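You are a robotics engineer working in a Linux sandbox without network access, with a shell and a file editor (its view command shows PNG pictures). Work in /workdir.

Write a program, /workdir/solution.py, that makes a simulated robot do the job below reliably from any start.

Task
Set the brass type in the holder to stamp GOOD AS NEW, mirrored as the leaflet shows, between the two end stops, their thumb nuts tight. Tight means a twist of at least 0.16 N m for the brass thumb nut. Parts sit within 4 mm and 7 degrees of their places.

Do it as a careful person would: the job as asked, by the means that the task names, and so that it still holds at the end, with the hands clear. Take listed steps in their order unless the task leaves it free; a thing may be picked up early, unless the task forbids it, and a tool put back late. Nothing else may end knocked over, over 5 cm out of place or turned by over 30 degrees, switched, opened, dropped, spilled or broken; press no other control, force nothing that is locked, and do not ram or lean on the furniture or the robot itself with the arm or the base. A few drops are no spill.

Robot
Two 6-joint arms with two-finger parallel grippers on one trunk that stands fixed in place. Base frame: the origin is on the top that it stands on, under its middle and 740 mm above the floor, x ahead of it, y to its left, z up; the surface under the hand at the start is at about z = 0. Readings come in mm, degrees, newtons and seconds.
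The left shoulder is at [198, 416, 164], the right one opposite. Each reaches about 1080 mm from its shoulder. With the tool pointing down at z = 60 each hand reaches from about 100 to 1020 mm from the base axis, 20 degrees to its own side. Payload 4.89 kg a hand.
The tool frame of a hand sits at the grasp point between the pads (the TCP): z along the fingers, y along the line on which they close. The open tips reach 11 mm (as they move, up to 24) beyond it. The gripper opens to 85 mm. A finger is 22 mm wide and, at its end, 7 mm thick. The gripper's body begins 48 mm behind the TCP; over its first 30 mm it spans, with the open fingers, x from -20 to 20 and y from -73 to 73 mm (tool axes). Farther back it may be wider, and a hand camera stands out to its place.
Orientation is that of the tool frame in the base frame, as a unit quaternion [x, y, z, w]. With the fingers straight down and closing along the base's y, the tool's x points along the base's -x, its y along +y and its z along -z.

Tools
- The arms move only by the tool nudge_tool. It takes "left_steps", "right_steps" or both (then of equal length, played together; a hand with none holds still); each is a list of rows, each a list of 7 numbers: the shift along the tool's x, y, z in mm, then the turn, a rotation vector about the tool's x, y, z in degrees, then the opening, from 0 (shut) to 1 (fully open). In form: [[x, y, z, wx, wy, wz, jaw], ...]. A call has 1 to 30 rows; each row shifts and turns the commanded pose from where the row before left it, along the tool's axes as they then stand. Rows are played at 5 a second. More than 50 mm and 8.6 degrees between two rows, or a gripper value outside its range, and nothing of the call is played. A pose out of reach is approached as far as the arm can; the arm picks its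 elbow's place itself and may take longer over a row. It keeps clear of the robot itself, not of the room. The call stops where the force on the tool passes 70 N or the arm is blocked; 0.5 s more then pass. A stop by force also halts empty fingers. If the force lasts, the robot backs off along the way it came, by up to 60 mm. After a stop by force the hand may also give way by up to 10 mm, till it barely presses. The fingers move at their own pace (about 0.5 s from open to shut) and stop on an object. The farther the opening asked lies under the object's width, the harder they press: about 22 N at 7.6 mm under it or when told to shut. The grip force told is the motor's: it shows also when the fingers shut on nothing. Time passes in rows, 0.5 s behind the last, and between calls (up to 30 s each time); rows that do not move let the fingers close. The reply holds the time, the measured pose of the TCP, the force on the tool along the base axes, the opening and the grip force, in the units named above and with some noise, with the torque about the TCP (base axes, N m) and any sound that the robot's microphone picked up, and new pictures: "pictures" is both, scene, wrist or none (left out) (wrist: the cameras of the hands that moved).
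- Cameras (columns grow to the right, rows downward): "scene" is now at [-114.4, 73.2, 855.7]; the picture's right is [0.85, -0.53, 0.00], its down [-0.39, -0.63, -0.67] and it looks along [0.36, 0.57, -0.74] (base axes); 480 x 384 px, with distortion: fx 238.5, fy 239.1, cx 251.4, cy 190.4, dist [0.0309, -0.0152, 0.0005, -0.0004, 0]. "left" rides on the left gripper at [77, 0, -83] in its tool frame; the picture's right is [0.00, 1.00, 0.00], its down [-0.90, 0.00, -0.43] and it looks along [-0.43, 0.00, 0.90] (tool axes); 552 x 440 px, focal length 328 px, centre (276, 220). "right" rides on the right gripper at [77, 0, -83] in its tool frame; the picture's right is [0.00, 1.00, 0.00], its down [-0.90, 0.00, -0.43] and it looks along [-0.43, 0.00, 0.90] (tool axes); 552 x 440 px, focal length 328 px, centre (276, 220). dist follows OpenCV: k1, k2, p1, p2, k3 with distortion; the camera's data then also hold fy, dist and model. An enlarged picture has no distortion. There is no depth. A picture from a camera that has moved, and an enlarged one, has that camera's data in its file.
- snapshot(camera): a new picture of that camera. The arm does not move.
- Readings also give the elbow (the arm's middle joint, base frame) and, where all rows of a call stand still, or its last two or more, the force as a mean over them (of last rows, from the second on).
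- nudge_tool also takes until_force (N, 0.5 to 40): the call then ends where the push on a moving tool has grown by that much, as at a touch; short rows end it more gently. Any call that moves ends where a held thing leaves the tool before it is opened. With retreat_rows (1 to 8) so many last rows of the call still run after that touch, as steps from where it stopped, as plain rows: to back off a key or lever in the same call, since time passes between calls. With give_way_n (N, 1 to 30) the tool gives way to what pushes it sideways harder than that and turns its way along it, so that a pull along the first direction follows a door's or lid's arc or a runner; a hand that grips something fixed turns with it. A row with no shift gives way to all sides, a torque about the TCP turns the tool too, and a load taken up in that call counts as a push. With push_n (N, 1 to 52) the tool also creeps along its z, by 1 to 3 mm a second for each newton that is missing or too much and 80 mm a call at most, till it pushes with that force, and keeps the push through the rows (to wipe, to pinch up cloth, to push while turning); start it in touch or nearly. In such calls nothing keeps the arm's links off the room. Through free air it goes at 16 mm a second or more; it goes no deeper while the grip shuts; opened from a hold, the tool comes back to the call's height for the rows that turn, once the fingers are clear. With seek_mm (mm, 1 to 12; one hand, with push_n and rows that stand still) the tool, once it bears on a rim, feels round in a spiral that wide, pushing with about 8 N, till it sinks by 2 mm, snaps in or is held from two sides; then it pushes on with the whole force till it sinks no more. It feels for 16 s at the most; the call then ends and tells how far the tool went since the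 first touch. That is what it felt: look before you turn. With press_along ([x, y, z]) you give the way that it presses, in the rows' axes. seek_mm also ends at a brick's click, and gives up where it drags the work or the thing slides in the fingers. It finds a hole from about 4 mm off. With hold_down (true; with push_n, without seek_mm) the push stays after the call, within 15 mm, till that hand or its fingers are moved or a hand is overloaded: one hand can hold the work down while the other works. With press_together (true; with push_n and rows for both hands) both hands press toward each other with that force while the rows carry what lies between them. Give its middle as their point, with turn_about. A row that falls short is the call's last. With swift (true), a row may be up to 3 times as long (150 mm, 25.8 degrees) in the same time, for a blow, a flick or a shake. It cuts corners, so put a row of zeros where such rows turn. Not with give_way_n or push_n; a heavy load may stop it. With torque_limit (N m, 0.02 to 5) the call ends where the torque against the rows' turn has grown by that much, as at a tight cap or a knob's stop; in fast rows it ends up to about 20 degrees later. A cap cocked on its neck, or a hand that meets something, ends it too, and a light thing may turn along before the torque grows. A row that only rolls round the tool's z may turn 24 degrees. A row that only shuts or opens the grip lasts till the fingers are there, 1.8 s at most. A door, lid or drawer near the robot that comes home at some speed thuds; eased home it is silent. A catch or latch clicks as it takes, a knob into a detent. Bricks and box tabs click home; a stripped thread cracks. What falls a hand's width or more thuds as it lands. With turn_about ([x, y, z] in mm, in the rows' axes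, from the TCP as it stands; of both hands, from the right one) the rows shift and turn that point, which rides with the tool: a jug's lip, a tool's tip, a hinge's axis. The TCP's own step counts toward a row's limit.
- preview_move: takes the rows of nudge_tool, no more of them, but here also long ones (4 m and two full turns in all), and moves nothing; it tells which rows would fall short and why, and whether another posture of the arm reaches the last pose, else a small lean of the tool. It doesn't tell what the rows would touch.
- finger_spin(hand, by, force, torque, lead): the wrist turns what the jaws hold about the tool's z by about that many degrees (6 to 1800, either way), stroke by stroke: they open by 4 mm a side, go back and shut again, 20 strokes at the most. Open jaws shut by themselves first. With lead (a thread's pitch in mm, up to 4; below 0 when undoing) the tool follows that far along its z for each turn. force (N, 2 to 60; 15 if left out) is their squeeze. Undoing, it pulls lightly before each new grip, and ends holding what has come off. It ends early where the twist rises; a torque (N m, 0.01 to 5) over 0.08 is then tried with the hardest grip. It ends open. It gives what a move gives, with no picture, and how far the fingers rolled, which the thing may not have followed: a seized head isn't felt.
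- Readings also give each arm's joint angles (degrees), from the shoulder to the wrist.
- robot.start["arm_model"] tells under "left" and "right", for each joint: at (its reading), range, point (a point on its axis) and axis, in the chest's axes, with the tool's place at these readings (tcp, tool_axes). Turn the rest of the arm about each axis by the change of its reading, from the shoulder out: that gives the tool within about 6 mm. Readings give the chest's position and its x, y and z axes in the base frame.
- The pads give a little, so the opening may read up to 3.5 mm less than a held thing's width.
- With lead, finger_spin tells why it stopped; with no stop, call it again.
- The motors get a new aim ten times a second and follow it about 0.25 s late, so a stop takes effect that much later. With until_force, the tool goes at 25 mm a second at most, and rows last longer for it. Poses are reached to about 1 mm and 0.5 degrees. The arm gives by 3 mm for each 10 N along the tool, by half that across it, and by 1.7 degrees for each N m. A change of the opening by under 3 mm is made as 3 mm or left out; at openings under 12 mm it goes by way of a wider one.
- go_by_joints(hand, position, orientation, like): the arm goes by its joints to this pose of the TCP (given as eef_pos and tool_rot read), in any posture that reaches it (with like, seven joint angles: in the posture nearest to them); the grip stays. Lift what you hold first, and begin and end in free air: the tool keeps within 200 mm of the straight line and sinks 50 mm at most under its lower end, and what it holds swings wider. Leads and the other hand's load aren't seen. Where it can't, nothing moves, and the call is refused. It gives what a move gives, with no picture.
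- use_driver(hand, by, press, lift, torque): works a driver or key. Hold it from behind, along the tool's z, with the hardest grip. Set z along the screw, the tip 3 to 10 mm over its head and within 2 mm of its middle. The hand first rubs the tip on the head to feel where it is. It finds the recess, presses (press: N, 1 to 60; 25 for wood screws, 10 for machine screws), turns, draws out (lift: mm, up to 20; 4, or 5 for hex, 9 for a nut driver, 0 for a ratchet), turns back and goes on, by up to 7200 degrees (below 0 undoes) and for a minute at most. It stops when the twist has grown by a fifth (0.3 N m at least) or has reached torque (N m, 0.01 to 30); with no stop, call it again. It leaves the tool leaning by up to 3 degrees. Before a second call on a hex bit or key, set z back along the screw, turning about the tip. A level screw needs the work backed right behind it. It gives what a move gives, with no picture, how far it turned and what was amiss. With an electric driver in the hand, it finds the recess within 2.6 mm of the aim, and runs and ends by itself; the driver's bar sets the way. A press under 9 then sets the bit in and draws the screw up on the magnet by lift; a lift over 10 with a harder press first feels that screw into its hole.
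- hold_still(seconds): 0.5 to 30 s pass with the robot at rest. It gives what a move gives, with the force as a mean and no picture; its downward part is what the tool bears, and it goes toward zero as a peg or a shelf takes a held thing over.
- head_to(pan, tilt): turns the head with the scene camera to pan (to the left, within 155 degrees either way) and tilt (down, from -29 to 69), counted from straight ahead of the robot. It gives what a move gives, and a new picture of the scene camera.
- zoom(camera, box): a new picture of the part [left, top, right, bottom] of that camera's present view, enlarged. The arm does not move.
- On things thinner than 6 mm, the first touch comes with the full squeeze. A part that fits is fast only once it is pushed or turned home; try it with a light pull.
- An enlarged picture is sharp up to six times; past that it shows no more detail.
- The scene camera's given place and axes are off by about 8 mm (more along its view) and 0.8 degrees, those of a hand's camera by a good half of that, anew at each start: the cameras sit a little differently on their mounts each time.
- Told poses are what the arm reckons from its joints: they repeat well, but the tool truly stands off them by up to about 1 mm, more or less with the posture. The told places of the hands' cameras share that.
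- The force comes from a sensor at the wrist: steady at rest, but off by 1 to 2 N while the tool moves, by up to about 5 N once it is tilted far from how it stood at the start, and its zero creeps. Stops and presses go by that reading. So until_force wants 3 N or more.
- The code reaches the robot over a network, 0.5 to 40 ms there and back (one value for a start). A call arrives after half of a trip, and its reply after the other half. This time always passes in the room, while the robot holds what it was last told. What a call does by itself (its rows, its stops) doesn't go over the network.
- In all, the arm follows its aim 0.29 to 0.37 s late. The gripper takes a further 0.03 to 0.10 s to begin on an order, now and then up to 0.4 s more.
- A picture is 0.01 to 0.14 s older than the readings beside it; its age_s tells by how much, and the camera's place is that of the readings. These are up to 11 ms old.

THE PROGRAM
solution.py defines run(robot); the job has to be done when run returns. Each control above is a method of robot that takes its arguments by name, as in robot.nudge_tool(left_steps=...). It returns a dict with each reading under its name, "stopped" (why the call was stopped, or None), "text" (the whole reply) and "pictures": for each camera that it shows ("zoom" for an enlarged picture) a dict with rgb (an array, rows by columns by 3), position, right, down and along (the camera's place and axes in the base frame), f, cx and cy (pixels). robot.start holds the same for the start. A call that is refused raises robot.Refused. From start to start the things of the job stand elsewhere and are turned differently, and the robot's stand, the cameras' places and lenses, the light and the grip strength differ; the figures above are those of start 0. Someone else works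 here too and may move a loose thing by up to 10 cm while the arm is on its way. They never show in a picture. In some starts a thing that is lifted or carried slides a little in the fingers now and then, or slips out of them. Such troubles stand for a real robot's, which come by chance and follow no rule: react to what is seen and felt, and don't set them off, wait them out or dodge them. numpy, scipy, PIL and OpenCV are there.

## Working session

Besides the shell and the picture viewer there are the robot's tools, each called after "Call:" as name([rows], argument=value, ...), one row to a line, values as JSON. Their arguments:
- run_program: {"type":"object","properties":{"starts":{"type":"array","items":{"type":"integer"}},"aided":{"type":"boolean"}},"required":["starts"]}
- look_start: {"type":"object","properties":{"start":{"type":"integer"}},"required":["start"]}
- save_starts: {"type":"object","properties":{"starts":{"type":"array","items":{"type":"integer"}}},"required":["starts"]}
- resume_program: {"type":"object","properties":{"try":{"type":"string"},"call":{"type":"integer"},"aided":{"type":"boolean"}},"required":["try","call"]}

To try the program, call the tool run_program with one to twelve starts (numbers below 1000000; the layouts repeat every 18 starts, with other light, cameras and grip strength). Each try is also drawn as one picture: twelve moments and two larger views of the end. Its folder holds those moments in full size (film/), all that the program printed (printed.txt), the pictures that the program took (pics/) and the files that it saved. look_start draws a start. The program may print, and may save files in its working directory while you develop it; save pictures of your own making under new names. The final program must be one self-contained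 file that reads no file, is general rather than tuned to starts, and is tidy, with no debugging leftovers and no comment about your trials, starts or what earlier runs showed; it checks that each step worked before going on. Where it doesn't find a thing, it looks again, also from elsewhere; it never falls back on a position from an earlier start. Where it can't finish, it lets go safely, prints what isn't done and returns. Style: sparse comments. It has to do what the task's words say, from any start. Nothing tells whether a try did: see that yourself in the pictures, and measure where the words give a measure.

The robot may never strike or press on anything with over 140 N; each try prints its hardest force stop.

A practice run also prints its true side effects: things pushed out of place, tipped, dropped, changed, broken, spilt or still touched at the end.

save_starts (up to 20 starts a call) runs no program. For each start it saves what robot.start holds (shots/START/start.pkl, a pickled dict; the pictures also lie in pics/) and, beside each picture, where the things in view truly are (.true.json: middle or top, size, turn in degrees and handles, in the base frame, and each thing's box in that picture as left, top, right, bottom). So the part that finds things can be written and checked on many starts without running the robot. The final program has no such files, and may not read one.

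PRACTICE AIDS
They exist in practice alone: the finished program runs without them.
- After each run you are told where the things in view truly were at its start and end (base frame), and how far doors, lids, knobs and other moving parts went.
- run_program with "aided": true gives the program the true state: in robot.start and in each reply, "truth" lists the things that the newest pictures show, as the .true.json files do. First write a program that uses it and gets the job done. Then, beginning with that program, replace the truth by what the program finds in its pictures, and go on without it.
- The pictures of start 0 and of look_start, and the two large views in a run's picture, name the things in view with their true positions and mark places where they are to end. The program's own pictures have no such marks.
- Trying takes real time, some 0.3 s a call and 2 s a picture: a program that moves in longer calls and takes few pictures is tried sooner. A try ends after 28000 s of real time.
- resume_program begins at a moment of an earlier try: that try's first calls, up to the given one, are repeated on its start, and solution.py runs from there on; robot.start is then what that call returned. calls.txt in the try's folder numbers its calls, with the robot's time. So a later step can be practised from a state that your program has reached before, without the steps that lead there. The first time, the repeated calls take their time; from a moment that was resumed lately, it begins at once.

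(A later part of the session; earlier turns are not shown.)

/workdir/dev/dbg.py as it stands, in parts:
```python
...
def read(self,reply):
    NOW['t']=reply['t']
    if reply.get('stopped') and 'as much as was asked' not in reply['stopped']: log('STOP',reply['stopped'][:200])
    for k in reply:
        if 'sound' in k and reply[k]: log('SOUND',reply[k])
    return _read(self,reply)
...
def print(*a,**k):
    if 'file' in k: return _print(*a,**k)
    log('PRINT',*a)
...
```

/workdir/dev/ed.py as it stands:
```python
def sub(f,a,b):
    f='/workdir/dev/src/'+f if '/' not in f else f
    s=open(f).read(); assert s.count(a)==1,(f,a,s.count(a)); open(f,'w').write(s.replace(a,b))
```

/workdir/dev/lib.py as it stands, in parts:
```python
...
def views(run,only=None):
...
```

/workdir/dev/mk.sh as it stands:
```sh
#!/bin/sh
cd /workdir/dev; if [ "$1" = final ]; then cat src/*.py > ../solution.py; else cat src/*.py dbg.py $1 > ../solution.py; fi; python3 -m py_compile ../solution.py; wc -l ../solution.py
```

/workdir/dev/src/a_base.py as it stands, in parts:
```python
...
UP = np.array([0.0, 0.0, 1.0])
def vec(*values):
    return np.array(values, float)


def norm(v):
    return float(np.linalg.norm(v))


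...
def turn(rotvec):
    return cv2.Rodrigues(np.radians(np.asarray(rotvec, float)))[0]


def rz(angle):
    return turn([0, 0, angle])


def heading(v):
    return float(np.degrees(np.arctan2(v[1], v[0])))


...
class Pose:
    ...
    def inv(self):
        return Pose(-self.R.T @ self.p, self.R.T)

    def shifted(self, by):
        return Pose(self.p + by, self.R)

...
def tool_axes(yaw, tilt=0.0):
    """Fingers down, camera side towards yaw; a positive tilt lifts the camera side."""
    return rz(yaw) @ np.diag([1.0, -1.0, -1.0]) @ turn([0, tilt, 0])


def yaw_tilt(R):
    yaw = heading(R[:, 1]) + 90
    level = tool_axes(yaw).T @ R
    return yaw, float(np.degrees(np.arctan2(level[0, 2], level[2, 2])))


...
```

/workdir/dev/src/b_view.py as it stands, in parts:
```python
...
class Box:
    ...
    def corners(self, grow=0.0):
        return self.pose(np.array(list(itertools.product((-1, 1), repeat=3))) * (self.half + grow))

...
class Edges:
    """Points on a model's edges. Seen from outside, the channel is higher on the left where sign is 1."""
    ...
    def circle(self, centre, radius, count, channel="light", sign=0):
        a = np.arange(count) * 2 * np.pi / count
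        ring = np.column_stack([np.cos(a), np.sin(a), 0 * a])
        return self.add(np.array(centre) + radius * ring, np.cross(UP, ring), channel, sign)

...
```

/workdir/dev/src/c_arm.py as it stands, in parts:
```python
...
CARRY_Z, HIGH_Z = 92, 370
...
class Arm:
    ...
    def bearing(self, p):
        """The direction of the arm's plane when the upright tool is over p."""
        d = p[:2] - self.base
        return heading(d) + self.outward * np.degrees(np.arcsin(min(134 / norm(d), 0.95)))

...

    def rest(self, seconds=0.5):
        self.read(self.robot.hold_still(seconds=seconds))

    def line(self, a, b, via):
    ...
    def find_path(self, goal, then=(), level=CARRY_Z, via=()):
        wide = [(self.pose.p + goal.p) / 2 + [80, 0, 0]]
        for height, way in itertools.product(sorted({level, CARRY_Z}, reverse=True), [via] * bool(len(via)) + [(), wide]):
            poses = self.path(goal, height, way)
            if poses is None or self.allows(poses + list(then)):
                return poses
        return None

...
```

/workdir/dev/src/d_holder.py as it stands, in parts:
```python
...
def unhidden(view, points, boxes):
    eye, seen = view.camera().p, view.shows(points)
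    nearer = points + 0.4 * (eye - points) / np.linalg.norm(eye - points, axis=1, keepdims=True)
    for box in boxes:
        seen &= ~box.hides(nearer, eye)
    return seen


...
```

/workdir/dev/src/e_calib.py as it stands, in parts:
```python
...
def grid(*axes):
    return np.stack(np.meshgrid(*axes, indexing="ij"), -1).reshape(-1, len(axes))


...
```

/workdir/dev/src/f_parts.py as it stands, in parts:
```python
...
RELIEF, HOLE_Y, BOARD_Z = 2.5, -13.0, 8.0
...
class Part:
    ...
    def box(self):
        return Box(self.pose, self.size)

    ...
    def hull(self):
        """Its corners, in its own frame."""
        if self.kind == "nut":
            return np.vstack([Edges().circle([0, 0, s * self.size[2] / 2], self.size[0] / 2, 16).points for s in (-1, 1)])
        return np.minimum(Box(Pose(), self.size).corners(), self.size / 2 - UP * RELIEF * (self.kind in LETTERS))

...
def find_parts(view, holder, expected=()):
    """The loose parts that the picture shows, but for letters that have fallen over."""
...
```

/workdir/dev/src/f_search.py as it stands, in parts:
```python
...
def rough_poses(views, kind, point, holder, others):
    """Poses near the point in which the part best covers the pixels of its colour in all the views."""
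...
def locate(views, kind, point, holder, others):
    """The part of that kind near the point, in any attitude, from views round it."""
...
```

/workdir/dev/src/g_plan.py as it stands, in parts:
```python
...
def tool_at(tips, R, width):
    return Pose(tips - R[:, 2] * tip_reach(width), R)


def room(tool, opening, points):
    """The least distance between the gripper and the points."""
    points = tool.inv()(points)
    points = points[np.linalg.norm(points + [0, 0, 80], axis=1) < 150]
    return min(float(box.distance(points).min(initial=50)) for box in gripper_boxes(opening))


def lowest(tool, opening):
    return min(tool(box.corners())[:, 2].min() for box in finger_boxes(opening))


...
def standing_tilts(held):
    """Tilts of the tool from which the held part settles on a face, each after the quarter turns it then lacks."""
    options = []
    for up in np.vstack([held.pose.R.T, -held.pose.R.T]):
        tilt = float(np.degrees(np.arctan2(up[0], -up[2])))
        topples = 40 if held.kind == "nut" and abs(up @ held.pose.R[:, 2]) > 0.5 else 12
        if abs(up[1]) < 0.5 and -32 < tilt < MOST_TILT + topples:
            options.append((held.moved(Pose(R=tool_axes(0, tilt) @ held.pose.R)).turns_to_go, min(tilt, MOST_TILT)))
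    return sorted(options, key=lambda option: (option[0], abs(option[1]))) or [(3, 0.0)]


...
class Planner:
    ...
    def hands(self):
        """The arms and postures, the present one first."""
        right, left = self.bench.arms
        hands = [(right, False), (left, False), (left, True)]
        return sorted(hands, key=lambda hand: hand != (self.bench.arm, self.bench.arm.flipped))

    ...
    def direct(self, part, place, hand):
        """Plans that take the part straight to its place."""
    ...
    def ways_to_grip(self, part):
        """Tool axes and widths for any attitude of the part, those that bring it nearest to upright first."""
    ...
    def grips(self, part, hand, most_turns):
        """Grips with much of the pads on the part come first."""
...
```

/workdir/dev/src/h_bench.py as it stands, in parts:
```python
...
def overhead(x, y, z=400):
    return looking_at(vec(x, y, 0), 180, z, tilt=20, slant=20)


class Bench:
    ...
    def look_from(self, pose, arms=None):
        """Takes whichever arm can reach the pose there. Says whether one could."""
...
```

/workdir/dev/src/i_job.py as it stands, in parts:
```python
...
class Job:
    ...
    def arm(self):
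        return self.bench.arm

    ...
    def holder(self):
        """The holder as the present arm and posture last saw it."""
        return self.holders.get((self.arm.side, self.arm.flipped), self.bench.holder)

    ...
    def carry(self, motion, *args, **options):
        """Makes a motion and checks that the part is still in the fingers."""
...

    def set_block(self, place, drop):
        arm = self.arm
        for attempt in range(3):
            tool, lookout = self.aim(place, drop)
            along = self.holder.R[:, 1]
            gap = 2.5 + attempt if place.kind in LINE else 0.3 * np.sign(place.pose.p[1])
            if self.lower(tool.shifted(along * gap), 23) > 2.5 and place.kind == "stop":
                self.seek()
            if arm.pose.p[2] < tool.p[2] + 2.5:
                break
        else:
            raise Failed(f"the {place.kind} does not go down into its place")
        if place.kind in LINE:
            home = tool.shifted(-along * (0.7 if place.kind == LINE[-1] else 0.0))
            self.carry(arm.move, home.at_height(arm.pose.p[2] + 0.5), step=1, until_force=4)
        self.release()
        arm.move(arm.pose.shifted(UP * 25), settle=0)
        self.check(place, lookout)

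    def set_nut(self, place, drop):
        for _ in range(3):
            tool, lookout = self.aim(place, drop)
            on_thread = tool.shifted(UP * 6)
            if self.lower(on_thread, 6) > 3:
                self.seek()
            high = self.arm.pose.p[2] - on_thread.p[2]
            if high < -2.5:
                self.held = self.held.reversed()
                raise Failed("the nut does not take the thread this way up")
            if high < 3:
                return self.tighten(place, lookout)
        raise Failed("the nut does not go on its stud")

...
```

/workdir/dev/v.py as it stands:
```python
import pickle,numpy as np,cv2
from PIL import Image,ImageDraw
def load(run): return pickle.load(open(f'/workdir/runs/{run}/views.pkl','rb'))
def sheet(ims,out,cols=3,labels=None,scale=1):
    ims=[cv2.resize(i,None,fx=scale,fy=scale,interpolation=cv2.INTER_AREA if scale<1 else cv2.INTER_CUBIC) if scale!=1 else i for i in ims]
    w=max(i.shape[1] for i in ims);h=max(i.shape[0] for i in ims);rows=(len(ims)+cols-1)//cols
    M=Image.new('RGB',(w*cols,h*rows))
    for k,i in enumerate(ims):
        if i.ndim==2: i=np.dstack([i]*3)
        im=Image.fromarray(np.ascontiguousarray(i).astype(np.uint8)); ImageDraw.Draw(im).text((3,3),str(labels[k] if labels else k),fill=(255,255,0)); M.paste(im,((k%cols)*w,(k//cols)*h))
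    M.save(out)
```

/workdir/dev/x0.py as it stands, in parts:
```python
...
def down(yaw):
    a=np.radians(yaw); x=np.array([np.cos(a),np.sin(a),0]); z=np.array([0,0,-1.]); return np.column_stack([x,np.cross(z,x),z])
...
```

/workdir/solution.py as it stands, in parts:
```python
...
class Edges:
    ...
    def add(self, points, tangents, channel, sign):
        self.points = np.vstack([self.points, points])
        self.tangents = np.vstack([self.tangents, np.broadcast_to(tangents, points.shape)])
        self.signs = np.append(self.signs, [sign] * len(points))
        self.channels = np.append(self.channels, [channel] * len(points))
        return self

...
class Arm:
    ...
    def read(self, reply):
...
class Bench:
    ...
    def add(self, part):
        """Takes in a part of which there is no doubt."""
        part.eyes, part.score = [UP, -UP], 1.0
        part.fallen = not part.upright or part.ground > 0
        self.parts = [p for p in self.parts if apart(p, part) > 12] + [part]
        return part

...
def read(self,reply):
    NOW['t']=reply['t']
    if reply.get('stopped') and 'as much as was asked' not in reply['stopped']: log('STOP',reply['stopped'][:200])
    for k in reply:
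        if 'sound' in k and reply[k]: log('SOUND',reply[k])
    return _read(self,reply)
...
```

```bash
cd /workdir/dev; python3 t18.py; cat > t23.py <<'E'
from lib import *
class R: pass
r=R(); r.start=pickle.load(open('/workdir/shots/17/start.pkl','rb'))
job=Job(r); b=job.bench; b.holder=Pose([259,100,0]); b.empty[:]=True
part=Part('nut',Pose([350,50,11.65],rz(0)@turn([0,90,0])))
pl=job.planner
rank,twin,Rr,width,end_tilt,turns=pl.ways_to_grip(part)[0]
print(rank,yaw_tilt(Rr),width,end_tilt,turns)
part=twin
skin = part.box.skin(2)
skin = skin[np.linalg.norm(part.pose.inv()(skin)[:, :2], axis=1) < part.size[0] / 2 + 0.4]
face = (skin - part.pose.p) @ Rr
face = face[face[:, 1] > width / 2 - 1.5]
print(np.unique(face[:,2].round(1),return_counts=True))
centred = tool_at(part.pose.p, Rr, width)
end = Pose(R=tool_axes(0, end_tilt) @ Rr.T) * Pose(-part.pose.p)
low = lowest(centred, width + 12)
spare = lowest(end * centred, width) - end(part.pose(part.hull()))[:, 2].min()
print(low,spare)
for x in range(0,7): print(x,[round(spare+end.R[2]@(Rr@[x,0,z]),1) for z in range(0,7)])
E
python3 t23.py
```

```text
space right False [299.7  -4.   37.8] [206.   0.] 21.0 27.0 held [ 8.   0.  20.3] -> [339.  108.   29.8] [270.   0.] False 0.8
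   now space(339,100,9.5|-180 h19 s1.00) 0
space right False [339.  106.5  36.3] [270.   0.] 21.0 33.0 held [ 6.5  0.  26.8] -> [259.  138.6  58.3] [270.   0.] True 0.1

nut right False [348.2  60.1  27.4] [100. -25.] 23.3 35.3 held [ 0.   0.  24.2] -> [339.  119.8  26.3] [270.  55.] False 0.4
   now nut(339,100,11.7|0 h23 s1.00) 1
nut right False [339.   99.   33.8] [270.   0.] 23.3 35.3 held [-1.   0.  22.2] -> [339.   67.6  24.7] [270.  55.] False 0.6
   now nut(339,50,5.5|-180 h11 s1.00) 0
nut right False [339.   50.   26.8] [180.   0.] 23.3 35.3 held [ 0.   0.  21.3] -> [259.  233.3  59.8] [270.   0.] True 0.4

nut right False [259.  243.1  59.5] [ 90. -25.] 23.3 35.3 held [ 0.   0.  23.2] -> [339.  119.   25.7] [270.  55.] False 0.4
   now nut(339,100,11.7|0 h23 s1.00) 1
nut right False [339.   99.   33.8] [270.   0.] 23.3 35.3 held [-1.   0.  22.2] -> [339.   67.6  24.7] [270.  55.] False 0.6
   now nut(339,50,5.5|-180 h11 s1.00) 0
nut right False [339.   50.   26.8] [180.   0.] 23.3 35.3 held [ 0.   0.  21.3] -> [259.  233.3  59.8] [270.   0.] True 0.4

nut right False [350.8  49.4  33.8] [-40.   0.] 23.3 35.3 held [-1.   0.  22.2] -> [339.  117.6  24.7] [270.  55.] False 0.7
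   now nut(339,100,5.5|90 h11 s1.00) 0
nut right False [339.  100.   26.8] [210.   0.] 23.3 35.3 held [ 0.   0.  21.3] -> [259.  233.3  59.8] [270.   0.] True 0.4

A right False [350.   50.   36.9] [200.   0.] 17.0 29.0 held [ 0.   0.  26.4] -> [339.  100.   36.9] [270.   0.] False 0.1
   now A(339,100,10.5|90 h21 s1.00) 1
A right False [339.  108.8  38.9] [ 90. -25.] 17.0 29.0 held [ 4.   0.  29.4] -> [339.   76.4  26.8] [270.  55.] False 0.1
   now A(339,50,11.5|-90 h23 s1.00) 0
A right False [343.   50.   36.3] [180.   0.] 21.0 33.0 held [ 4.  -0.  24.8] -> [259.  107.4  58.3] [270.   0.] True 0.1

S right False [342.1  47.1  39. ] [200. -25.] 14.0 26.0 held [ 4.   0.  28.5] -> [339.  125.7  25.4] [270.  55.] False 0.1
   now S(339,100,10.5|90 h21 s1.00) 1
S right False [339.   91.2  38.9] [270. -25.] 14.0 26.0 held [ 4.   0.  29.5] -> [339.   76.5  26.8] [270.  55.] False 0.1
   now S(339,50,11.5|90 h23 s1.00) 0
S right False [333.5  50.   36.3] [180.   0.] 21.0 33.0 held [-5.5  0.  24.8] -> [259.  124.5  58.3] [90.  0.] True 0.1

space right False [346.2  60.5  27.6] [110. -25.] 21.0 33.0 held [-1.  -0.  24.3] -> [339.  119.3  25.1] [270.  55.] False 0.2
   now space(339,100,9.5|-0 h19 s1.00) 0
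space right False [339.  106.5  36.3] [270.   0.] 21.0 33.0 held [ 6.5  0.  26.8] -> [259.  138.6  58.3] [270.   0.] True 0.1

stop right False [337.3  45.4  22.9] [200. -25.] 50.0 62.0 held [-7.  -0.  16.9] -> [339.  134.9  22.7] [270.  55.] False 0.1
   now stop(339,125,5.5|90 h11 s1.00) 0
stop right False [339.  125.   30.1] [180.   0.] 21.0 33.0 held [ 0.   0.  24.6] -> [259.  220.3  52.1] [270.   0.] True 0.1

nut left True [347.8 608.9  27.4] [-80. -25.] 23.3 35.3 held [ 0.   0.  24.2] -> [339.  530.2  26.3] [90. 55.] False 0.3
   now nut(339,550,11.7|-0 h23 s1.00) 1
nut left True [339.  551.   33.8] [90.  0.] 23.3 35.3 held [-1.   0.  22.2] -> [339.  582.4  24.7] [90. 55.] False 0.5
   now nut(339,600,5.5|-90 h11 s1.00) 0
nut left True [339.  600.   26.8] [180.   0.] 23.3 35.3 held [ 0.   0.  21.3] -> [259.  466.7  59.8] [270.   0.] True 0.3

7.34788079488412e-15 (0.0, 0.0) 23.3 55.0 0
(array([-1.9, -0. ,  1.9]), array([7, 7, 7]))
12.679386593872593 2.176829239900208
0 [np.float64(2.2), np.float64(1.6), np.float64(1.0), np.float64(0.5), np.float64(-0.1), np.float64(-0.7), np.float64(-1.3)]
1 [np.float64(3.0), np.float64(2.4), np.float64(1.8), np.float64(1.3), np.float64(0.7), np.float64(0.1), np.float64(-0.4)]
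2 [np.float64(3.8), np.float64(3.2), np.float64(2.7), np.float64(2.1), np.float64(1.5), np.float64(0.9), np.float64(0.4)]
3 [np.float64(4.6), np.float64(4.1), np.float64(3.5), np.float64(2.9), np.float64(2.3), np.float64(1.8), np.float64(1.2)]
4 [np.float64(5.5), np.float64(4.9), np.float64(4.3), np.float64(3.7), np.float64(3.2), np.float64(2.6), np.float64(2.0)]
5 [np.float64(6.3), np.float64(5.7), np.float64(5.1), np.float64(4.6), np.float64(4.0), np.float64(3.4), np.float64(2.8)]
6 [np.float64(7.1), np.float64(6.5), np.float64(5.9), np.float64(5.4), np.float64(4.8), np.float64(4.2), np.float64(3.7)]
```

```bash
cd /workdir/dev; python3 - <<'E'
from ed import sub
sub('g_plan.py','''< part.size[0] / 2 + 0.4]
        face = (skin - part.pose.p) @ R
        face = face[face[:, 1] > width / 2 - (1.5 if part.kind == "nut" else 0.6)]
''','''< part.size[0] / 2 + 1.5]
        face = (skin - part.pose.p) @ R
        face = face[face[:, 1] > width / 2 - 0.6]
''')
sub('i_job.py','''            if high < -2.5:
''','''            if high < -2.5 and not self.caught():
''')
sub('i_job.py','''    def set_block(self, place, drop):
''','''    def caught(self):
        """Whether the held part resists a light pull."""
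        self.arm.rest()
        return bool(self.carry(self.arm.move, self.arm.pose.shifted(UP * 10), step=1.5, until_force=12))

    def set_block(self, place, drop):
''')
E
python3 t18.py | grep nut; grep -n "\.rest(\|\.torque\|\.force\|\.reply" src/*.py
```

```text
nut right False [348.2  60.1  27.4] [100. -25.] 23.3 35.3 held [ 0.   0.  24.2] -> [339.  119.8  26.3] [270.  55.] False 0.6
   now nut(339,100,11.7|0 h23 s1.00) 1
nut right False [339.   96.   29.8] [270.   0.] 23.3 35.3 held [-4.   0.  18.2] -> [339.   62.6  24.9] [270.  55.] False 0.9
   now nut(339,50,5.5|-180 h11 s1.00) 0
nut right False [339.   50.   26.8] [180.   0.] 23.3 35.3 held [ 0.   0.  21.3] -> [259.  233.3  59.8] [270.   0.] True 0.4
nut right False [259.  243.1  59.5] [ 90. -25.] 23.3 35.3 held [ 0.   0.  23.2] -> [339.  119.   25.7] [270.  55.] False 0.4
   now nut(339,100,11.7|0 h23 s1.00) 1
nut right False [339.   96.   29.8] [270.   0.] 23.3 35.3 held [-4.   0.  18.2] -> [339.   62.6  24.9] [270.  55.] False 0.6
   now nut(339,50,5.5|-180 h11 s1.00) 0
nut right False [339.   50.   26.8] [180.   0.] 23.3 35.3 held [ 0.   0.  21.3] -> [259.  233.3  59.8] [270.   0.] True 0.4
nut right False [353.1  47.4  29.8] [-40.   0.] 23.3 35.3 held [-4.  -0.  18.2] -> [339.  112.6  24.9] [270.  55.] False 0.6
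   now nut(339,100,5.5|90 h11 s1.00) 0
nut right False [339.  100.   26.8] [210.   0.] 23.3 35.3 held [ 0.   0.  21.3] -> [259.  233.3  59.8] [270.   0.] True 0.4
nut left True [347.8 608.9  27.4] [-80. -25.] 23.3 35.3 held [ 0.   0.  24.2] -> [339.  530.2  26.3] [90. 55.] False 0.4
   now nut(339,550,11.7|-0 h23 s1.00) 1
nut left True [339.  554.   29.8] [90.  0.] 23.3 35.3 held [-4.   0.  18.2] -> [339.  587.4  24.9] [90. 55.] False 0.6
   now nut(339,600,5.5|-90 h11 s1.00) 0
nut left True [339.  600.   26.8] [180.   0.] 23.3 35.3 held [ 0.   0.  21.3] -> [259.  466.7  59.8] [270.   0.] True 0.3
src/c_arm.py:32:        self.force = np.array(reply[side + "_contact_force"], float)
src/c_arm.py:33:        self.torque = np.array(reply[side + "_ft_torque"], float)
src/c_arm.py:36:        self.reply = reply
src/i_job.py:250:        self.arm.rest()
```

```bash
cd /workdir/dev; ./mk.sh final; awk 'length>120{print FILENAME": "FNR": "length}' src/*.py | wc -l; awk 'length>120{print FILENAME": "FNR": "$0}' src/*.py; python3 - <<'E'
import ast,re,collections
s=open('/workdir/solution.py').read(); t=ast.parse(s)
names=collections.Counter(re.findall(r'[A-Za-z_]\w*',s))
defs=set()
for n in ast.walk(t):
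    if isinstance(n,(ast.FunctionDef,ast.ClassDef)): defs.add(n.name)
    if isinstance(n,ast.Name) and isinstance(n.ctx,ast.Store): defs.add(n.id)
    if isinstance(n,ast.Attribute) and isinstance(n.ctx,ast.Store): defs.add(n.attr)
    if isinstance(n,ast.arg): defs.add(n.arg)
print([d for d in defs if names[d]==1])
for f in ast.walk(t):
    if isinstance(f,ast.FunctionDef):
        loads={n.id for n in ast.walk(f) if isinstance(n,ast.Name) and isinstance(n.ctx,ast.Load)}
        st={n.id for n in ast.walk(f) if isinstance(n,ast.Name) and isinstance(n.ctx,ast.Store)}|{a.arg for a in f.args.args}
        u=st-loads-{'_','self','cls'}
        if u: print(f.name,u)
E
python3 -m pyflakes ../solution.py 2>&1 | head
```

```text
2045 ../solution.py
20
src/b_view.py: 212:     across = uv[:, None, None] + s[:, None, None] * normal[:, None, None] + vec(-2, 0, 2)[:, None] * along[:, None, None]
src/c_arm.py: 108:             return np.column_stack([np.interp(s, length / length[-1], c) for c in corners.T] + [a[2] + s * (b[2] - a[2])])
src/c_arm.py: 149:         for height, way in itertools.product(sorted({level, CARRY_Z}, reverse=True), [via] * bool(len(via)) + [(), wide]):
src/c_arm.py: 194:         there = Pose([*(self.base + [270, 180]), 130], tool_axes(180 + self.bearing(vec(*self.base, 0) + [270, 180, 0]) + 90))
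src/f_parts.py: 114:         ends = [(ring * r + UP * s * size[2] / 2, 0 * ring + UP * s * np.pi * size[0] ** 2 / 128) for r in (6, 10) for s in (-1, 1)]
src/f_parts.py: 193:             return np.vstack([Edges().circle([0, 0, s * self.size[2] / 2], self.size[0] / 2, 16).points for s in (-1, 1)])
src/f_parts.py: 214:         seen = (normals @ eye > 0.3 * norm(eye) * np.linalg.norm(normals, axis=1)) & unhidden(view, self.pose(points), boxes)
src/f_parts.py: 287:     light, yellow = (cv2.resize(a, None, fx=shrink, fy=shrink, interpolation=cv2.INTER_AREA) for a in (view.light, view.yellow))
src/f_parts.py: 290:     ink = cv2.GaussianBlur(((light - ground > 0.45) & (ground < 4.7) & (yellow > 0.2)).astype(np.float32), (0, 0), 6 * k)
src/f_search.py: 50:         R = np.vstack([kept[1], Rotation.from_rotvec(rng.normal(0, spread / 14, (1200, 3))).as_matrix() @ np.repeat(kept[1], 6, 0)])
src/f_search.py: 75:     poses = [pose * body * Pose(R=R) * body.inv() for pose in rough_poses(views, kind, point, holder, others) for R in turns]
src/f_search.py: 76:     poses += [p.pose for view in views[:2] for p in find_parts(view, holder) if p.kind == kind and norm(p.pose.p - point) < 35]
src/g_plan.py: 153:                     R = tool_axes(heading(closing) + 90) @ turn([-np.degrees(np.arcsin(closing[2])), 0, 0]) @ turn([0, tilt, 0])
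src/g_plan.py: 160:         """The fullest grip with these tool axes that keeps the fingers off the ground, here and where it is put down."""
src/g_plan.py: 175:             clear = low + shift[2] > part.ground + (5 if part.ground == BOARD_Z else 1.5) and spare + end.R[2] @ shift > 1.5
src/g_plan.py: 179:         picks = (pick for _, pick in sorted(options, key=lambda option: -option[0]) if room(pick, width + 6, near) > 1.5)
src/g_plan.py: 215:             if any(self.direct(part, place, h) if part.upright else next(self.grips(part, h, part.turns_to_go - 1), None)
src/h_bench.py: 166:         rivals = (locate(views, other, point, self.holder, others) for other in {"space", "nut"} - {kind} if kind != "stop")
src/h_bench.py: 207:         via = [[x, np.clip(a[1], -175, 175), 0]] * bool(abs(a[1]) > 160 and a[0] / x < 1) + [[x, b[1], 0]] * bool(abs(b[0]) <= 40)
src/i_job.py: 372:             if any(p.pose.p[1] * y >= 0 for p in unseen) and self.bench.look_from(overhead(*self.holder([x, y, 0])[:2], 260)):
['__call__', '__mul__']
python3.13: No module named pyflakes
```

```bash
cd /workdir/dev; cp -r src src_bak_024; python3 - <<'E'
from ed import sub
sub('b_view.py','''    across = uv[:, None, None] + s[:, None, None] * normal[:, None, None] + vec(-2, 0, 2)[:, None] * along[:, None, None]
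''','''    across = uv[:, None, None] + s[:, None, None] * normal[:, None, None]
    across = across + vec(-2, 0, 2)[:, None] * along[:, None, None]
''')
sub('c_arm.py','''            return np.column_stack([np.interp(s, length / length[-1], c) for c in corners.T] + [a[2] + s * (b[2] - a[2])])
''','''            x, y = (np.interp(s, length / length[-1], c) for c in corners.T)
            return np.column_stack([x, y, a[2] + s * (b[2] - a[2])])
''')
sub('c_arm.py','''        wide = [(self.pose.p + goal.p) / 2 + [80, 0, 0]]
        for height, way in itertools.product(sorted({level, CARRY_Z}, reverse=True), [via] * bool(len(via)) + [(), wide]):
''','''        wide = [(self.pose.p + goal.p) / 2 + [80, 0, 0]]
        ways = [via, (), wide] if len(via) else [(), wide]
        for height, way in itertools.product(sorted({level, CARRY_Z}, reverse=True), ways):
''')
sub('c_arm.py','''        there = Pose([*(self.base + [270, 180]), 130], tool_axes(180 + self.bearing(vec(*self.base, 0) + [270, 180, 0]) + 90))
''','''        point = vec(*self.base, 0) + [270, 180, 130]
        there = Pose(point, tool_axes(self.bearing(point) + 270))
''')
sub('c_arm.py','''        self.force = np.array(reply[side + "_contact_force"], float)
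        self.torque = np.array(reply[side + "_ft_torque"], float)
''','')
sub('c_arm.py','''        self.reply = reply
''','')
sub('c_arm.py','''    def rest(self, seconds=0.5):
        self.read(self.robot.hold_still(seconds=seconds))
''','''    def rest(self):
        self.read(self.robot.hold_still(seconds=0.5))
''')
sub('f_parts.py','''        ends = [(ring * r + UP * s * size[2] / 2, 0 * ring + UP * s * np.pi * size[0] ** 2 / 128) for r in (6, 10) for s in (-1, 1)]
''','''        ends = [(ring * r + UP * s * size[2] / 2, 0 * ring + UP * s * np.pi * size[0] ** 2 / 128)
                for r in (6, 10) for s in (-1, 1)]
''')
sub('f_parts.py','''            return np.vstack([Edges().circle([0, 0, s * self.size[2] / 2], self.size[0] / 2, 16).points for s in (-1, 1)])
''','''            radius, _, top = self.size / 2
            return Edges().circle([0, 0, -top], radius, 16).circle([0, 0, top], radius, 16).points
''')
sub('f_parts.py','''        seen = (normals @ eye > 0.3 * norm(eye) * np.linalg.norm(normals, axis=1)) & unhidden(view, self.pose(points), boxes)
''','''        facing = normals @ eye > 0.3 * norm(eye) * np.linalg.norm(normals, axis=1)
        seen = facing & unhidden(view, self.pose(points), boxes)
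''')
sub('f_parts.py','''    light, yellow = (cv2.resize(a, None, fx=shrink, fy=shrink, interpolation=cv2.INTER_AREA) for a in (view.light, view.yellow))
''','''    light, yellow = (cv2.resize(a, None, fx=shrink, fy=shrink, interpolation=cv2.INTER_AREA)
                     for a in (view.light, view.yellow))
''')
sub('f_parts.py','''    ink = cv2.GaussianBlur(((light - ground > 0.45) & (ground < 4.7) & (yellow > 0.2)).astype(np.float32), (0, 0), 6 * k)
''','''    bright = (light - ground > 0.45) & (ground < 4.7) & (yellow > 0.2)
    ink = cv2.GaussianBlur(bright.astype(np.float32), (0, 0), 6 * k)
''')
sub('f_search.py','''        R = np.vstack([kept[1], Rotation.from_rotvec(rng.normal(0, spread / 14, (1200, 3))).as_matrix() @ np.repeat(kept[1], 6, 0)])
''','''        jolts = Rotation.from_rotvec(rng.normal(0, spread / 14, (1200, 3))).as_matrix()
        R = np.vstack([kept[1], jolts @ np.repeat(kept[1], 6, 0)])
''')
sub('f_search.py','''    poses = [pose * body * Pose(R=R) * body.inv() for pose in rough_poses(views, kind, point, holder, others) for R in turns]
    poses += [p.pose for view in views[:2] for p in find_parts(view, holder) if p.kind == kind and norm(p.pose.p - point) < 35]
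''','''    rough = rough_poses(views, kind, point, holder, others)
    poses = [pose * body * Pose(R=R) * body.inv() for pose in rough for R in turns]
    found = [p for view in views[:2] for p in find_parts(view, holder)]
    poses += [p.pose for p in found if p.kind == kind and norm(p.pose.p - point) < 35]
''')
sub('g_plan.py','''                    R = tool_axes(heading(closing) + 90) @ turn([-np.degrees(np.arcsin(closing[2])), 0, 0]) @ turn([0, tilt, 0])
''','''                    lean = -np.degrees(np.arcsin(closing[2]))
                    R = tool_axes(heading(closing) + 90) @ turn([lean, 0, 0]) @ turn([0, tilt, 0])
''')
sub('g_plan.py','''        """The fullest grip with these tool axes that keeps the fingers off the ground, here and where it is put down."""
''','''        """The fullest grip with these tool axes that keeps the fingers off the ground, here and at the drop."""
''')
sub('g_plan.py','''        options = []
        for x, z in grid(np.arange(-12, 12.1), np.arange(-6, 9.1)):
''','''        floor, options = part.ground + (5 if part.ground == BOARD_Z else 1.5), []
        for x, z in grid(np.arange(-12, 12.1), np.arange(-6, 9.1)):
''')
sub('g_plan.py','''            clear = low + shift[2] > part.ground + (5 if part.ground == BOARD_Z else 1.5) and spare + end.R[2] @ shift > 1.5
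''','''            clear = low + shift[2] > floor and spare + end.R[2] @ shift > 1.5
''')
sub('g_plan.py','''        picks = (pick for _, pick in sorted(options, key=lambda option: -option[0]) if room(pick, width + 6, near) > 1.5)
''','''        options.sort(key=lambda option: -option[0])
        picks = (pick for _, pick in options if room(pick, width + 6, near) > 1.5)
''')
sub('g_plan.py','''            if any(self.direct(part, place, h) if part.upright else next(self.grips(part, h, part.turns_to_go - 1), None)
                   for h in self.hands()):
                return tool
''','''            for other in self.hands():
                if part.upright:
                    onward = self.direct(part, place, other)
                else:
                    onward = next(self.grips(part, other, part.turns_to_go - 1), None)
                if onward:
                    return tool
''')
sub('h_bench.py','''        rivals = (locate(views, other, point, self.holder, others) for other in {"space", "nut"} - {kind} if kind != "stop")
        return None if any(rival.score > max(0.6, part.score) for rival in rivals) else part
''','''        for rival in ("space", "nut") if kind != "stop" else ():
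            if rival != kind and locate(views, rival, point, self.holder, others).score > max(0.6, part.score):
                return None
        return part
''')
sub('h_bench.py','''        via = [[x, np.clip(a[1], -175, 175), 0]] * bool(abs(a[1]) > 160 and a[0] / x < 1) + [[x, b[1], 0]] * bool(abs(b[0]) <= 40)
''','''        via = []
        if abs(a[1]) > 160 and a[0] / x < 1:
            via.append([x, np.clip(a[1], -175, 175), 0])
        if abs(b[0]) <= 40:
            via.append([x, b[1], 0])
''')
sub('i_job.py','''            if any(p.pose.p[1] * y >= 0 for p in unseen) and self.bench.look_from(overhead(*self.holder([x, y, 0])[:2], 260)):
''','''            lookout = overhead(*self.holder([x, y, 0])[:2], 260)
            if any(p.pose.p[1] * y >= 0 for p in unseen) and self.bench.look_from(lookout):
''')
sub('/workdir/dev/dbg.py','''    NOW['t']=reply['t']
''','''    NOW['t']=reply['t']; self.force=np.array(reply[self.side+'_contact_force'],float)
''')
E
awk 'length>120{print FILENAME": "FNR": "$0}' src/*.py; python3 t18.py | head -12; ./mk.sh
```

```text
space right False [299.7  -4.   37.8] [206.   0.] 21.0 27.0 held [ 8.   0.  20.3] -> [339.  108.   29.8] [270.   0.] False 0.6
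   now space(339,100,9.5|-180 h19 s1.00) 0
space right False [339.  106.5  36.3] [270.   0.] 21.0 33.0 held [ 6.5  0.  26.8] -> [259.  138.6  58.3] [270.   0.] True 0.1

nut right False [348.2  60.1  27.4] [100. -25.] 23.3 35.3 held [ 0.   0.  24.2] -> [339.  119.8  26.3] [270.  55.] False 0.2
   now nut(339,100,11.7|0 h23 s1.00) 1
nut right False [339.   96.   29.8] [270.   0.] 23.3 35.3 held [-4.   0.  18.2] -> [339.   62.6  24.9] [270.  55.] False 0.6
   now nut(339,50,5.5|-180 h11 s1.00) 0
nut right False [339.   50.   26.8] [180.   0.] 23.3 35.3 held [ 0.   0.  21.3] -> [259.  233.3  59.8] [270.   0.] True 0.4

nut right False [259.  243.1  59.5] [ 90. -25.] 23.3 35.3 held [ 0.   0.  23.2] -> [339.  119.   25.7] [270.  55.] False 0.2
   now nut(339,100,11.7|0 h23 s1.00) 1
2150 ../solution.pyTraceback (most recent call last):
  File "/workdir/dev/t18.py", line 16, in <module>
    go(job.steps[14].moved(b.holder*job.steps[14].pose).reversed(),job.steps[14])
    ~~^^^^^^^^^^^^^^^^^^^^^^^^^^^^^^^^^^^^^^^^^^^^^^^^^^^^^^^^^^^^^^^^^^^^^^^^^^^
  File "/workdir/dev/t18.py", line 11, in go
    g=pl.grip; print(p.kind,pl.arm.side,pl.flipped,g.pick.p.round(1),np.round(yaw_tilt(g.pick.R)),g.width,g.opening,'held',g.held.pose.p.round(1),'->',pl.drop.p.round(1),np.round(yaw_tilt(pl.drop.R)),pl.final,round(time.time()-t,1),flush=True)
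               ~~~~~^^^^^^^^^^^^^^^^^^^^^^^^^^^^^^^^^^^^^^^^^^^^^^^^^^^^^^^^^^^^^^^^^^^^^^^^^^^^^^^^^^^^^^^^^^^^^^^^^^^^^^^^^^^^^^^^^^^^^^^^^^^^^^^^^^^^^^^^^^^^^^^^^^^^^^^^^^^^^^^^^^^^^^^^^^^^^^^^^^^^^^^^^^^^^^^^^^^^^^^^^^^^^^^^^^^^^^^^^^^^^^^
BrokenPipeError: [Errno 32] Broken pipe
Exception ignored on flushing sys.stdout:
BrokenPipeError: [Errno 32] Broken pipe
```

Call:
run_program(starts=[100,101,102,103,104,105])

```text
start 100: the program ran to its end; ended at 925 s after 553 calls; force stops 0; side effects: none; picture: runs/024_start100/film.png
truly, at the start (base frame, mm): letter g type middle [250.0, 355.0, 20.0], turned -79.0 degrees; letter o type middle [234.0, -186.0, 20.0], turned -165.0 degrees; letter d type middle [294.0, -133.0, 20.0], turned -91.0 degrees; letter s type middle [344.0, -212.0, 20.0], turned -39.0 degrees; blank type space middle [432.0, -231.0, 18.0], turned -128.0 degrees; letter e type middle [307.0, -193.0, 20.0], turned -96.0 degrees; black end stop middle [452.0, 82.0, 6.0], turned -82.0 degrees; black end stop middle [350.0, 251.0, 6.0], turned 105.0 degrees; brass thumb nut middle [363.0, 185.0, 6.0], turned -108.0 degrees; letter l type middle [420.0, -149.0, 20.0], turned -96.0 degrees; leaflet middle [578.0, 52.0, 133.0], turned -90.0 degrees; type board middle [337.0, -168.0, 6.0], turned -96.0 degrees; black rubber heel tip middle [409.0, -379.0, 5.0], turned -90.0 degrees; dark heel lift middle [319.0, -294.0, 5.0], turned -80.0 degrees; pale heel lift middle [319.0, -379.0, 5.0], turned -88.0 degrees; letter m type middle [259.0, -134.0, 20.0], turned -96.0 degrees
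truly, at the end (base frame, mm): letter g type middle [259.0, 14.0, 34.0], turned -90.0 degrees; letter o type middle [259.0, 34.0, 34.0], turned -90.0 degrees; letter o type middle [259.0, 54.0, 34.0], turned -90.0 degrees; letter d type middle [259.0, 73.0, 34.0], turned -90.0 degrees; blank type space middle [259.0, 131.0, 32.0], turned -90.0 degrees; letter a type middle [259.0, 103.0, 34.0], turned -90.0 degrees; letter s type middle [259.0, 118.0, 34.0], turned -90.0 degrees; blank type space middle [259.0, 88.0, 32.0], turned -90.0 degrees; letter n type middle [259.0, 145.0, 34.0], turned -90.0 degrees; letter e type middle [259.0, 161.0, 34.0], turned -90.0 degrees; letter w type middle [259.0, 181.0, 34.0], turned -90.0 degrees; black end stop middle [260.0, 220.0, 28.0], turned 90.0 degrees; black end stop middle [259.0, -20.0, 28.0], turned -90.0 degrees; brass thumb nut middle [259.0, -33.0, 38.0], turned -38.0 degrees; brass thumb nut middle [259.0, 233.0, 38.0], turned 105.0 degrees; letter m type middle [259.0, -134.0, 20.0], turned -96.0 degrees

start 101: the program ran to its end; ended at 848 s after 501 calls; force stops 0; side effects: none; picture: runs/024_start101/film.png
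truly, at the start (base frame, mm): letter g type middle [245.0, 353.0, 20.0], turned -89.0 degrees; letter o type middle [254.0, -189.0, 20.0], turned -95.0 degrees; letter o type middle [298.0, 408.0, 20.0], turned -89.0 degrees; letter d type middle [316.0, -153.0, 20.0], turned -42.0 degrees; blank type space middle [414.0, 110.0, 10.0], turned 29.0 degrees; letter s type middle [362.0, -197.0, 20.0], turned -95.0 degrees; blank type space middle [432.0, 25.0, 10.0], turned -69.0 degrees; letter e type middle [308.0, -193.0, 20.0], turned -95.0 degrees; black end stop middle [397.0, 10.0, 6.0], turned 87.0 degrees; black end stop middle [364.0, 222.0, 6.0], turned 97.0 degrees; brass thumb nut middle [335.0, 58.0, 6.0], turned -111.0 degrees; brass thumb nut middle [342.0, 161.0, 6.0], turned -70.0 degrees; leaflet middle [583.0, 100.0, 133.0], turned -90.0 degrees; letter l type middle [420.0, -148.0, 20.0], turned -95.0 degrees; leaflet middle [583.0, -540.0, 133.0], turned -90.0 degrees; black rubber heel tip middle [409.0, -379.0, 5.0], turned -90.0 degrees
truly, at the end (base frame, mm): letter g type middle [259.0, 14.0, 34.0], turned -90.0 degrees; letter o type middle [259.0, 34.0, 34.0], turned -90.0 degrees; letter o type middle [259.0, 54.0, 34.0], turned -90.0 degrees; letter d type middle [259.0, 73.0, 34.0], turned -90.0 degrees; blank type space middle [259.0, 131.0, 32.0], turned 90.0 degrees; letter a type middle [259.0, 103.0, 34.0], turned -90.0 degrees; letter s type middle [259.0, 118.0, 34.0], turned -90.0 degrees; blank type space middle [259.0, 88.0, 32.0], turned 90.0 degrees; letter n type middle [259.0, 145.0, 34.0], turned -90.0 degrees; letter e type middle [259.0, 161.0, 34.0], turned -90.0 degrees; letter w type middle [259.0, 180.0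, 34.0], turned -90.0 degrees; black end stop middle [259.0, 220.0, 28.0], turned 90.0 degrees; black end stop middle [259.0, -20.0, 28.0], turned -90.0 degrees; brass thumb nut middle [259.0, 233.0, 38.0], turned -53.0 degrees; brass thumb nut middle [259.0, -33.0, 38.0], turned 11.0 degrees; letter m type middle [258.0, -135.0, 20.0], turned -95.0 degrees

start 102: the program ran to its end; ended at 817 s after 512 calls; force stops 0; side effects: none; picture: runs/024_start102/film.png
truly, at the start (base frame, mm): letter g type middle [298.0, 370.0, 20.0], turned -82.0 degrees; letter o type middle [249.0, -176.0, 20.0], turned -83.0 degrees; letter o type middle [344.0, 431.0, 20.0], turned -82.0 degrees; letter d type middle [296.0, -116.0, 20.0], turned -83.0 degrees; blank type space middle [282.0, 292.0, 10.0], turned 155.0 degrees; letter s type middle [356.0, -164.0, 20.0], turned -83.0 degrees; blank type space middle [337.0, -252.0, 10.0], turned 143.0 degrees; letter n type middle [244.0, 363.0, 20.0], turned -82.0 degrees; letter e type middle [286.0, -156.0, 20.0], turned -178.0 degrees; letter w type middle [291.0, 423.0, 20.0], turned -82.0 degrees; black end stop middle [420.0, 4.0, 6.0], turned 1.0 degrees; black end stop middle [395.0, 219.0, 6.0], turned -177.0 degrees; brass thumb nut middle [423.0, 103.0, 6.0], turned -83.0 degrees; brass thumb nut middle [389.0, 150.0, 6.0], turned 100.0 degrees; letter l type middle [403.0, -104.0, 20.0], turned -83.0 degrees; leaflet middle [590.0, 92.0, 133.0], turned -95.0 degrees
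truly, at the end (base frame, mm): letter g type middle [309.0, 14.0, 34.0], turned -90.0 degrees; letter o type middle [309.0, 34.0, 34.0], turned -90.0 degrees; letter o type middle [309.0, 54.0, 34.0], turned 90.0 degrees; letter d type middle [309.0, 73.0, 34.0], turned -90.0 degrees; blank type space middle [309.0, 131.0, 32.0], turned -90.0 degrees; letter a type middle [309.0, 102.0, 34.0], turned -90.0 degrees; letter s type middle [309.0, 118.0, 34.0], turned -90.0 degrees; blank type space middle [309.0, 88.0, 32.0], turned 90.0 degrees; letter n type middle [309.0, 145.0, 34.0], turned -90.0 degrees; letter e type middle [309.0, 160.0, 34.0], turned -90.0 degrees; letter w type middle [309.0, 180.0, 34.0], turned -90.0 degrees; black end stop middle [309.0, -20.0, 28.0], turned -90.0 degrees; black end stop middle [309.0, 221.0, 28.0], turned 90.0 degrees; brass thumb nut middle [309.0, -33.0, 38.0], turned -9.0 degrees; brass thumb nut middle [309.0, 233.0, 38.0], turned 145.0 degrees; letter l type middle [403.0, -104.0, 20.0], turned -83.0 degrees

start 103: the program ran to its end; ended at 1321 s after 881 calls; force stops 0; side effects: none; picture: runs/024_start103/film.png
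truly, at the start (base frame, mm): letter g type middle [268.0, 343.0, 20.0], turned -1.0 degrees; letter o type middle [224.0, -176.0, 20.0], turned -99.0 degrees; letter o type middle [303.0, 394.0, 20.0], turned 29.0 degrees; letter d type middle [287.0, -131.0, 20.0], turned -99.0 degrees; blank type space middle [350.0, 264.0, 10.0], turned 138.0 degrees; letter s type middle [331.0, -193.0, 20.0], turned -99.0 degrees; blank type space middle [210.0, -281.0, 20.0], turned 50.0 degrees; letter e type middle [278.0, -184.0, 20.0], turned -99.0 degrees; black end stop middle [341.0, 8.0, 6.0], turned 176.0 degrees; black end stop middle [422.0, 172.0, 6.0], turned -176.0 degrees; brass thumb nut middle [331.0, 171.0, 6.0], turned -68.0 degrees; brass thumb nut middle [369.0, 91.0, 6.0], turned -8.0 degrees; leaflet middle [576.0, 70.0, 133.0], turned -88.0 degrees; letter l type middle [393.0, -149.0, 20.0], turned -99.0 degrees; type board middle [309.0, -162.0, 6.0], turned -99.0 degrees; crack filler jar middle [619.0, 700.0, 30.0], turned -64.0 degrees
truly, at the end (base frame, mm): letter g type middle [259.0, 14.0, 34.0], turned -90.0 degrees; letter o type middle [259.0, 34.0, 34.0], turned -90.0 degrees; letter o type middle [259.0, 54.0, 34.0], turned 90.0 degrees; letter d type middle [259.0, 73.0, 34.0], turned -90.0 degrees; blank type space middle [259.0, 89.0, 32.0], turned 90.0 degrees; letter a type middle [259.0, 104.0, 34.0], turned -90.0 degrees; letter s type middle [259.0, 119.0, 34.0], turned -90.0 degrees; blank type space middle [259.0, 132.0, 32.0], turned 90.0 degrees; letter n type middle [259.0, 146.0, 34.0], turned -90.0 degrees; letter e type middle [259.0, 162.0, 34.0], turned -90.0 degrees; letter w type middle [259.0, 181.0, 34.0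], turned -90.0 degrees; black end stop middle [259.0, -21.0, 27.0], turned -90.0 degrees; black end stop middle [259.0, 221.0, 27.0], turned 90.0 degrees; brass thumb nut middle [259.0, 233.0, 38.0], turned -10.0 degrees; brass thumb nut middle [259.0, -33.0, 38.0], turned 71.0 degrees; letter m type middle [233.0, -122.0, 20.0], turned -99.0 degrees

start 104: the program ran to its end; ended at 887 s after 512 calls; force stops 0; side effects: none; picture: runs/024_start104/film.png
truly, at the start (base frame, mm): letter g type middle [176.0, 841.0, 20.0], turned -82.0 degrees; letter o type middle [215.0, 316.0, 20.0], turned -94.0 degrees; letter o type middle [222.0, 902.0, 20.0], turned -82.0 degrees; letter d type middle [273.0, 366.0, 20.0], turned -94.0 degrees; blank type space middle [176.0, 687.0, 10.0], turned 67.0 degrees; letter a type middle [115.0, 887.0, 20.0], turned -82.0 degrees; letter s type middle [323.0, 308.0, 20.0], turned -94.0 degrees; blank type space middle [345.0, 686.0, 10.0], turned 121.0 degrees; letter n type middle [122.0, 834.0, 20.0], turned -82.0 degrees; letter e type middle [281.0, 325.0, 20.0], turned -51.0 degrees; letter w type middle [168.0, 895.0, 20.0], turned -82.0 degrees; black end stop middle [398.0, 728.0, 6.0], turned 113.0 degrees; brass thumb nut middle [391.0, 570.0, 6.0], turned -113.0 degrees; brass thumb nut middle [330.0, 600.0, 6.0], turned -52.0 degrees; leaflet middle [583.0, -40.0, 133.0], turned -90.0 degrees; black rubber heel tip middle [409.0, 121.0, 5.0], turned -90.0 degrees
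truly, at the end (base frame, mm): letter g type middle [260.0, 514.0, 34.0], turned -90.0 degrees; letter o type middle [259.0, 554.0, 34.0], turned 90.0 degrees; letter o type middle [259.0, 534.0, 34.0], turned -90.0 degrees; letter d type middle [259.0, 573.0, 34.0], turned -90.0 degrees; blank type space middle [259.0, 588.0, 32.0], turned 90.0 degrees; letter a type middle [259.0, 603.0, 34.0], turned -90.0 degrees; letter s type middle [260.0, 618.0, 34.0], turned -90.0 degrees; blank type space middle [259.0, 631.0, 32.0], turned 90.0 degrees; brass thumb nut middle [259.0, 733.0, 38.0], turned -46.0 degrees; letter l type middle [380.0, 358.0, 20.0], turned -94.0 degrees; type board middle [298.0, 337.0, 6.0], turned -94.0 degrees; leaflet middle [569.0, 677.0, 133.0], turned -86.0 degrees; dark heel lift middle [319.0, 206.0, 5.0], turned -80.0 degrees; cracked heel lift middle [229.0, 206.0, 5.0], turned -78.0 degrees; type board middle [199.0, 872.0, 6.0], turned -82.0 degrees; pale heel lift middle [319.0, 121.0, 5.0], turned -88.0 degrees

start 105: the program ran to its end; ended at 922 s after 560 calls; force stops 0; side effects: none; picture: runs/024_start105/film.png
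truly, at the start (base frame, mm): letter g type middle [226.0, 609.0, 20.0], turned 161.0 degrees; letter o type middle [151.0, 131.0, 20.0], turned -115.0 degrees; letter o type middle [257.0, 656.0, 20.0], turned -79.0 degrees; letter d type middle [236.0, 137.0, 20.0], turned -129.0 degrees; blank type space middle [242.0, 490.0, 10.0], turned 128.0 degrees; letter a type middle [155.0, 647.0, 20.0], turned 108.0 degrees; letter s type middle [249.0, 86.0, 20.0], turned -115.0 degrees; blank type space middle [446.0, 339.0, 10.0], turned 23.0 degrees; letter e type middle [209.0, 91.0, 20.0], turned 35.0 degrees; letter w type middle [215.0, 654.0, 20.0], turned -121.0 degrees; black end stop middle [450.0, 197.0, 6.0], turned -78.0 degrees; black end stop middle [415.0, 494.0, 6.0], turned 82.0 degrees; brass thumb nut middle [435.0, 294.0, 6.0], turned -76.0 degrees; brass thumb nut middle [434.0, 391.0, 6.0], turned 170.0 degrees; knurled cap nut middle [269.0, 823.0, 15.0], turned -90.0 degrees; brass binding bar middle [349.0, 823.0, 12.0], turned -90.0 degrees
truly, at the end (base frame, mm): letter g type middle [309.0, 264.0, 34.0], turned -90.0 degrees; letter o type middle [309.0, 284.0, 34.0], turned -90.0 degrees; letter o type middle [309.0, 304.0, 34.0], turned 90.0 degrees; letter d type middle [309.0, 323.0, 34.0], turned -90.0 degrees; blank type space middle [310.0, 381.0, 32.0], turned -90.0 degrees; letter a type middle [309.0, 353.0, 34.0], turned -90.0 degrees; letter s type middle [309.0, 368.0, 34.0], turned -90.0 degrees; blank type space middle [309.0, 338.0, 32.0], turned 90.0 degrees; letter n type middle [310.0, 396.0, 34.0], turned -90.0 degrees; letter w type middle [310.0, 431.0, 34.0], turned -90.0 degrees; black end stop middle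 [310.0, 230.0, 27.0], turned -90.0 degrees; black end stop middle [309.0, 471.0, 28.0], turned 90.0 degrees; brass thumb nut middle [309.0, 483.0, 38.0], turned -39.0 degrees; brass thumb nut middle [309.0, 217.0, 38.0], turned -121.0 degrees; letter l type middle [321.0, 113.0, 20.0], turned -115.0 degrees; leaflet middle [611.0, 386.0, 133.0], turned -91.0 degrees
```

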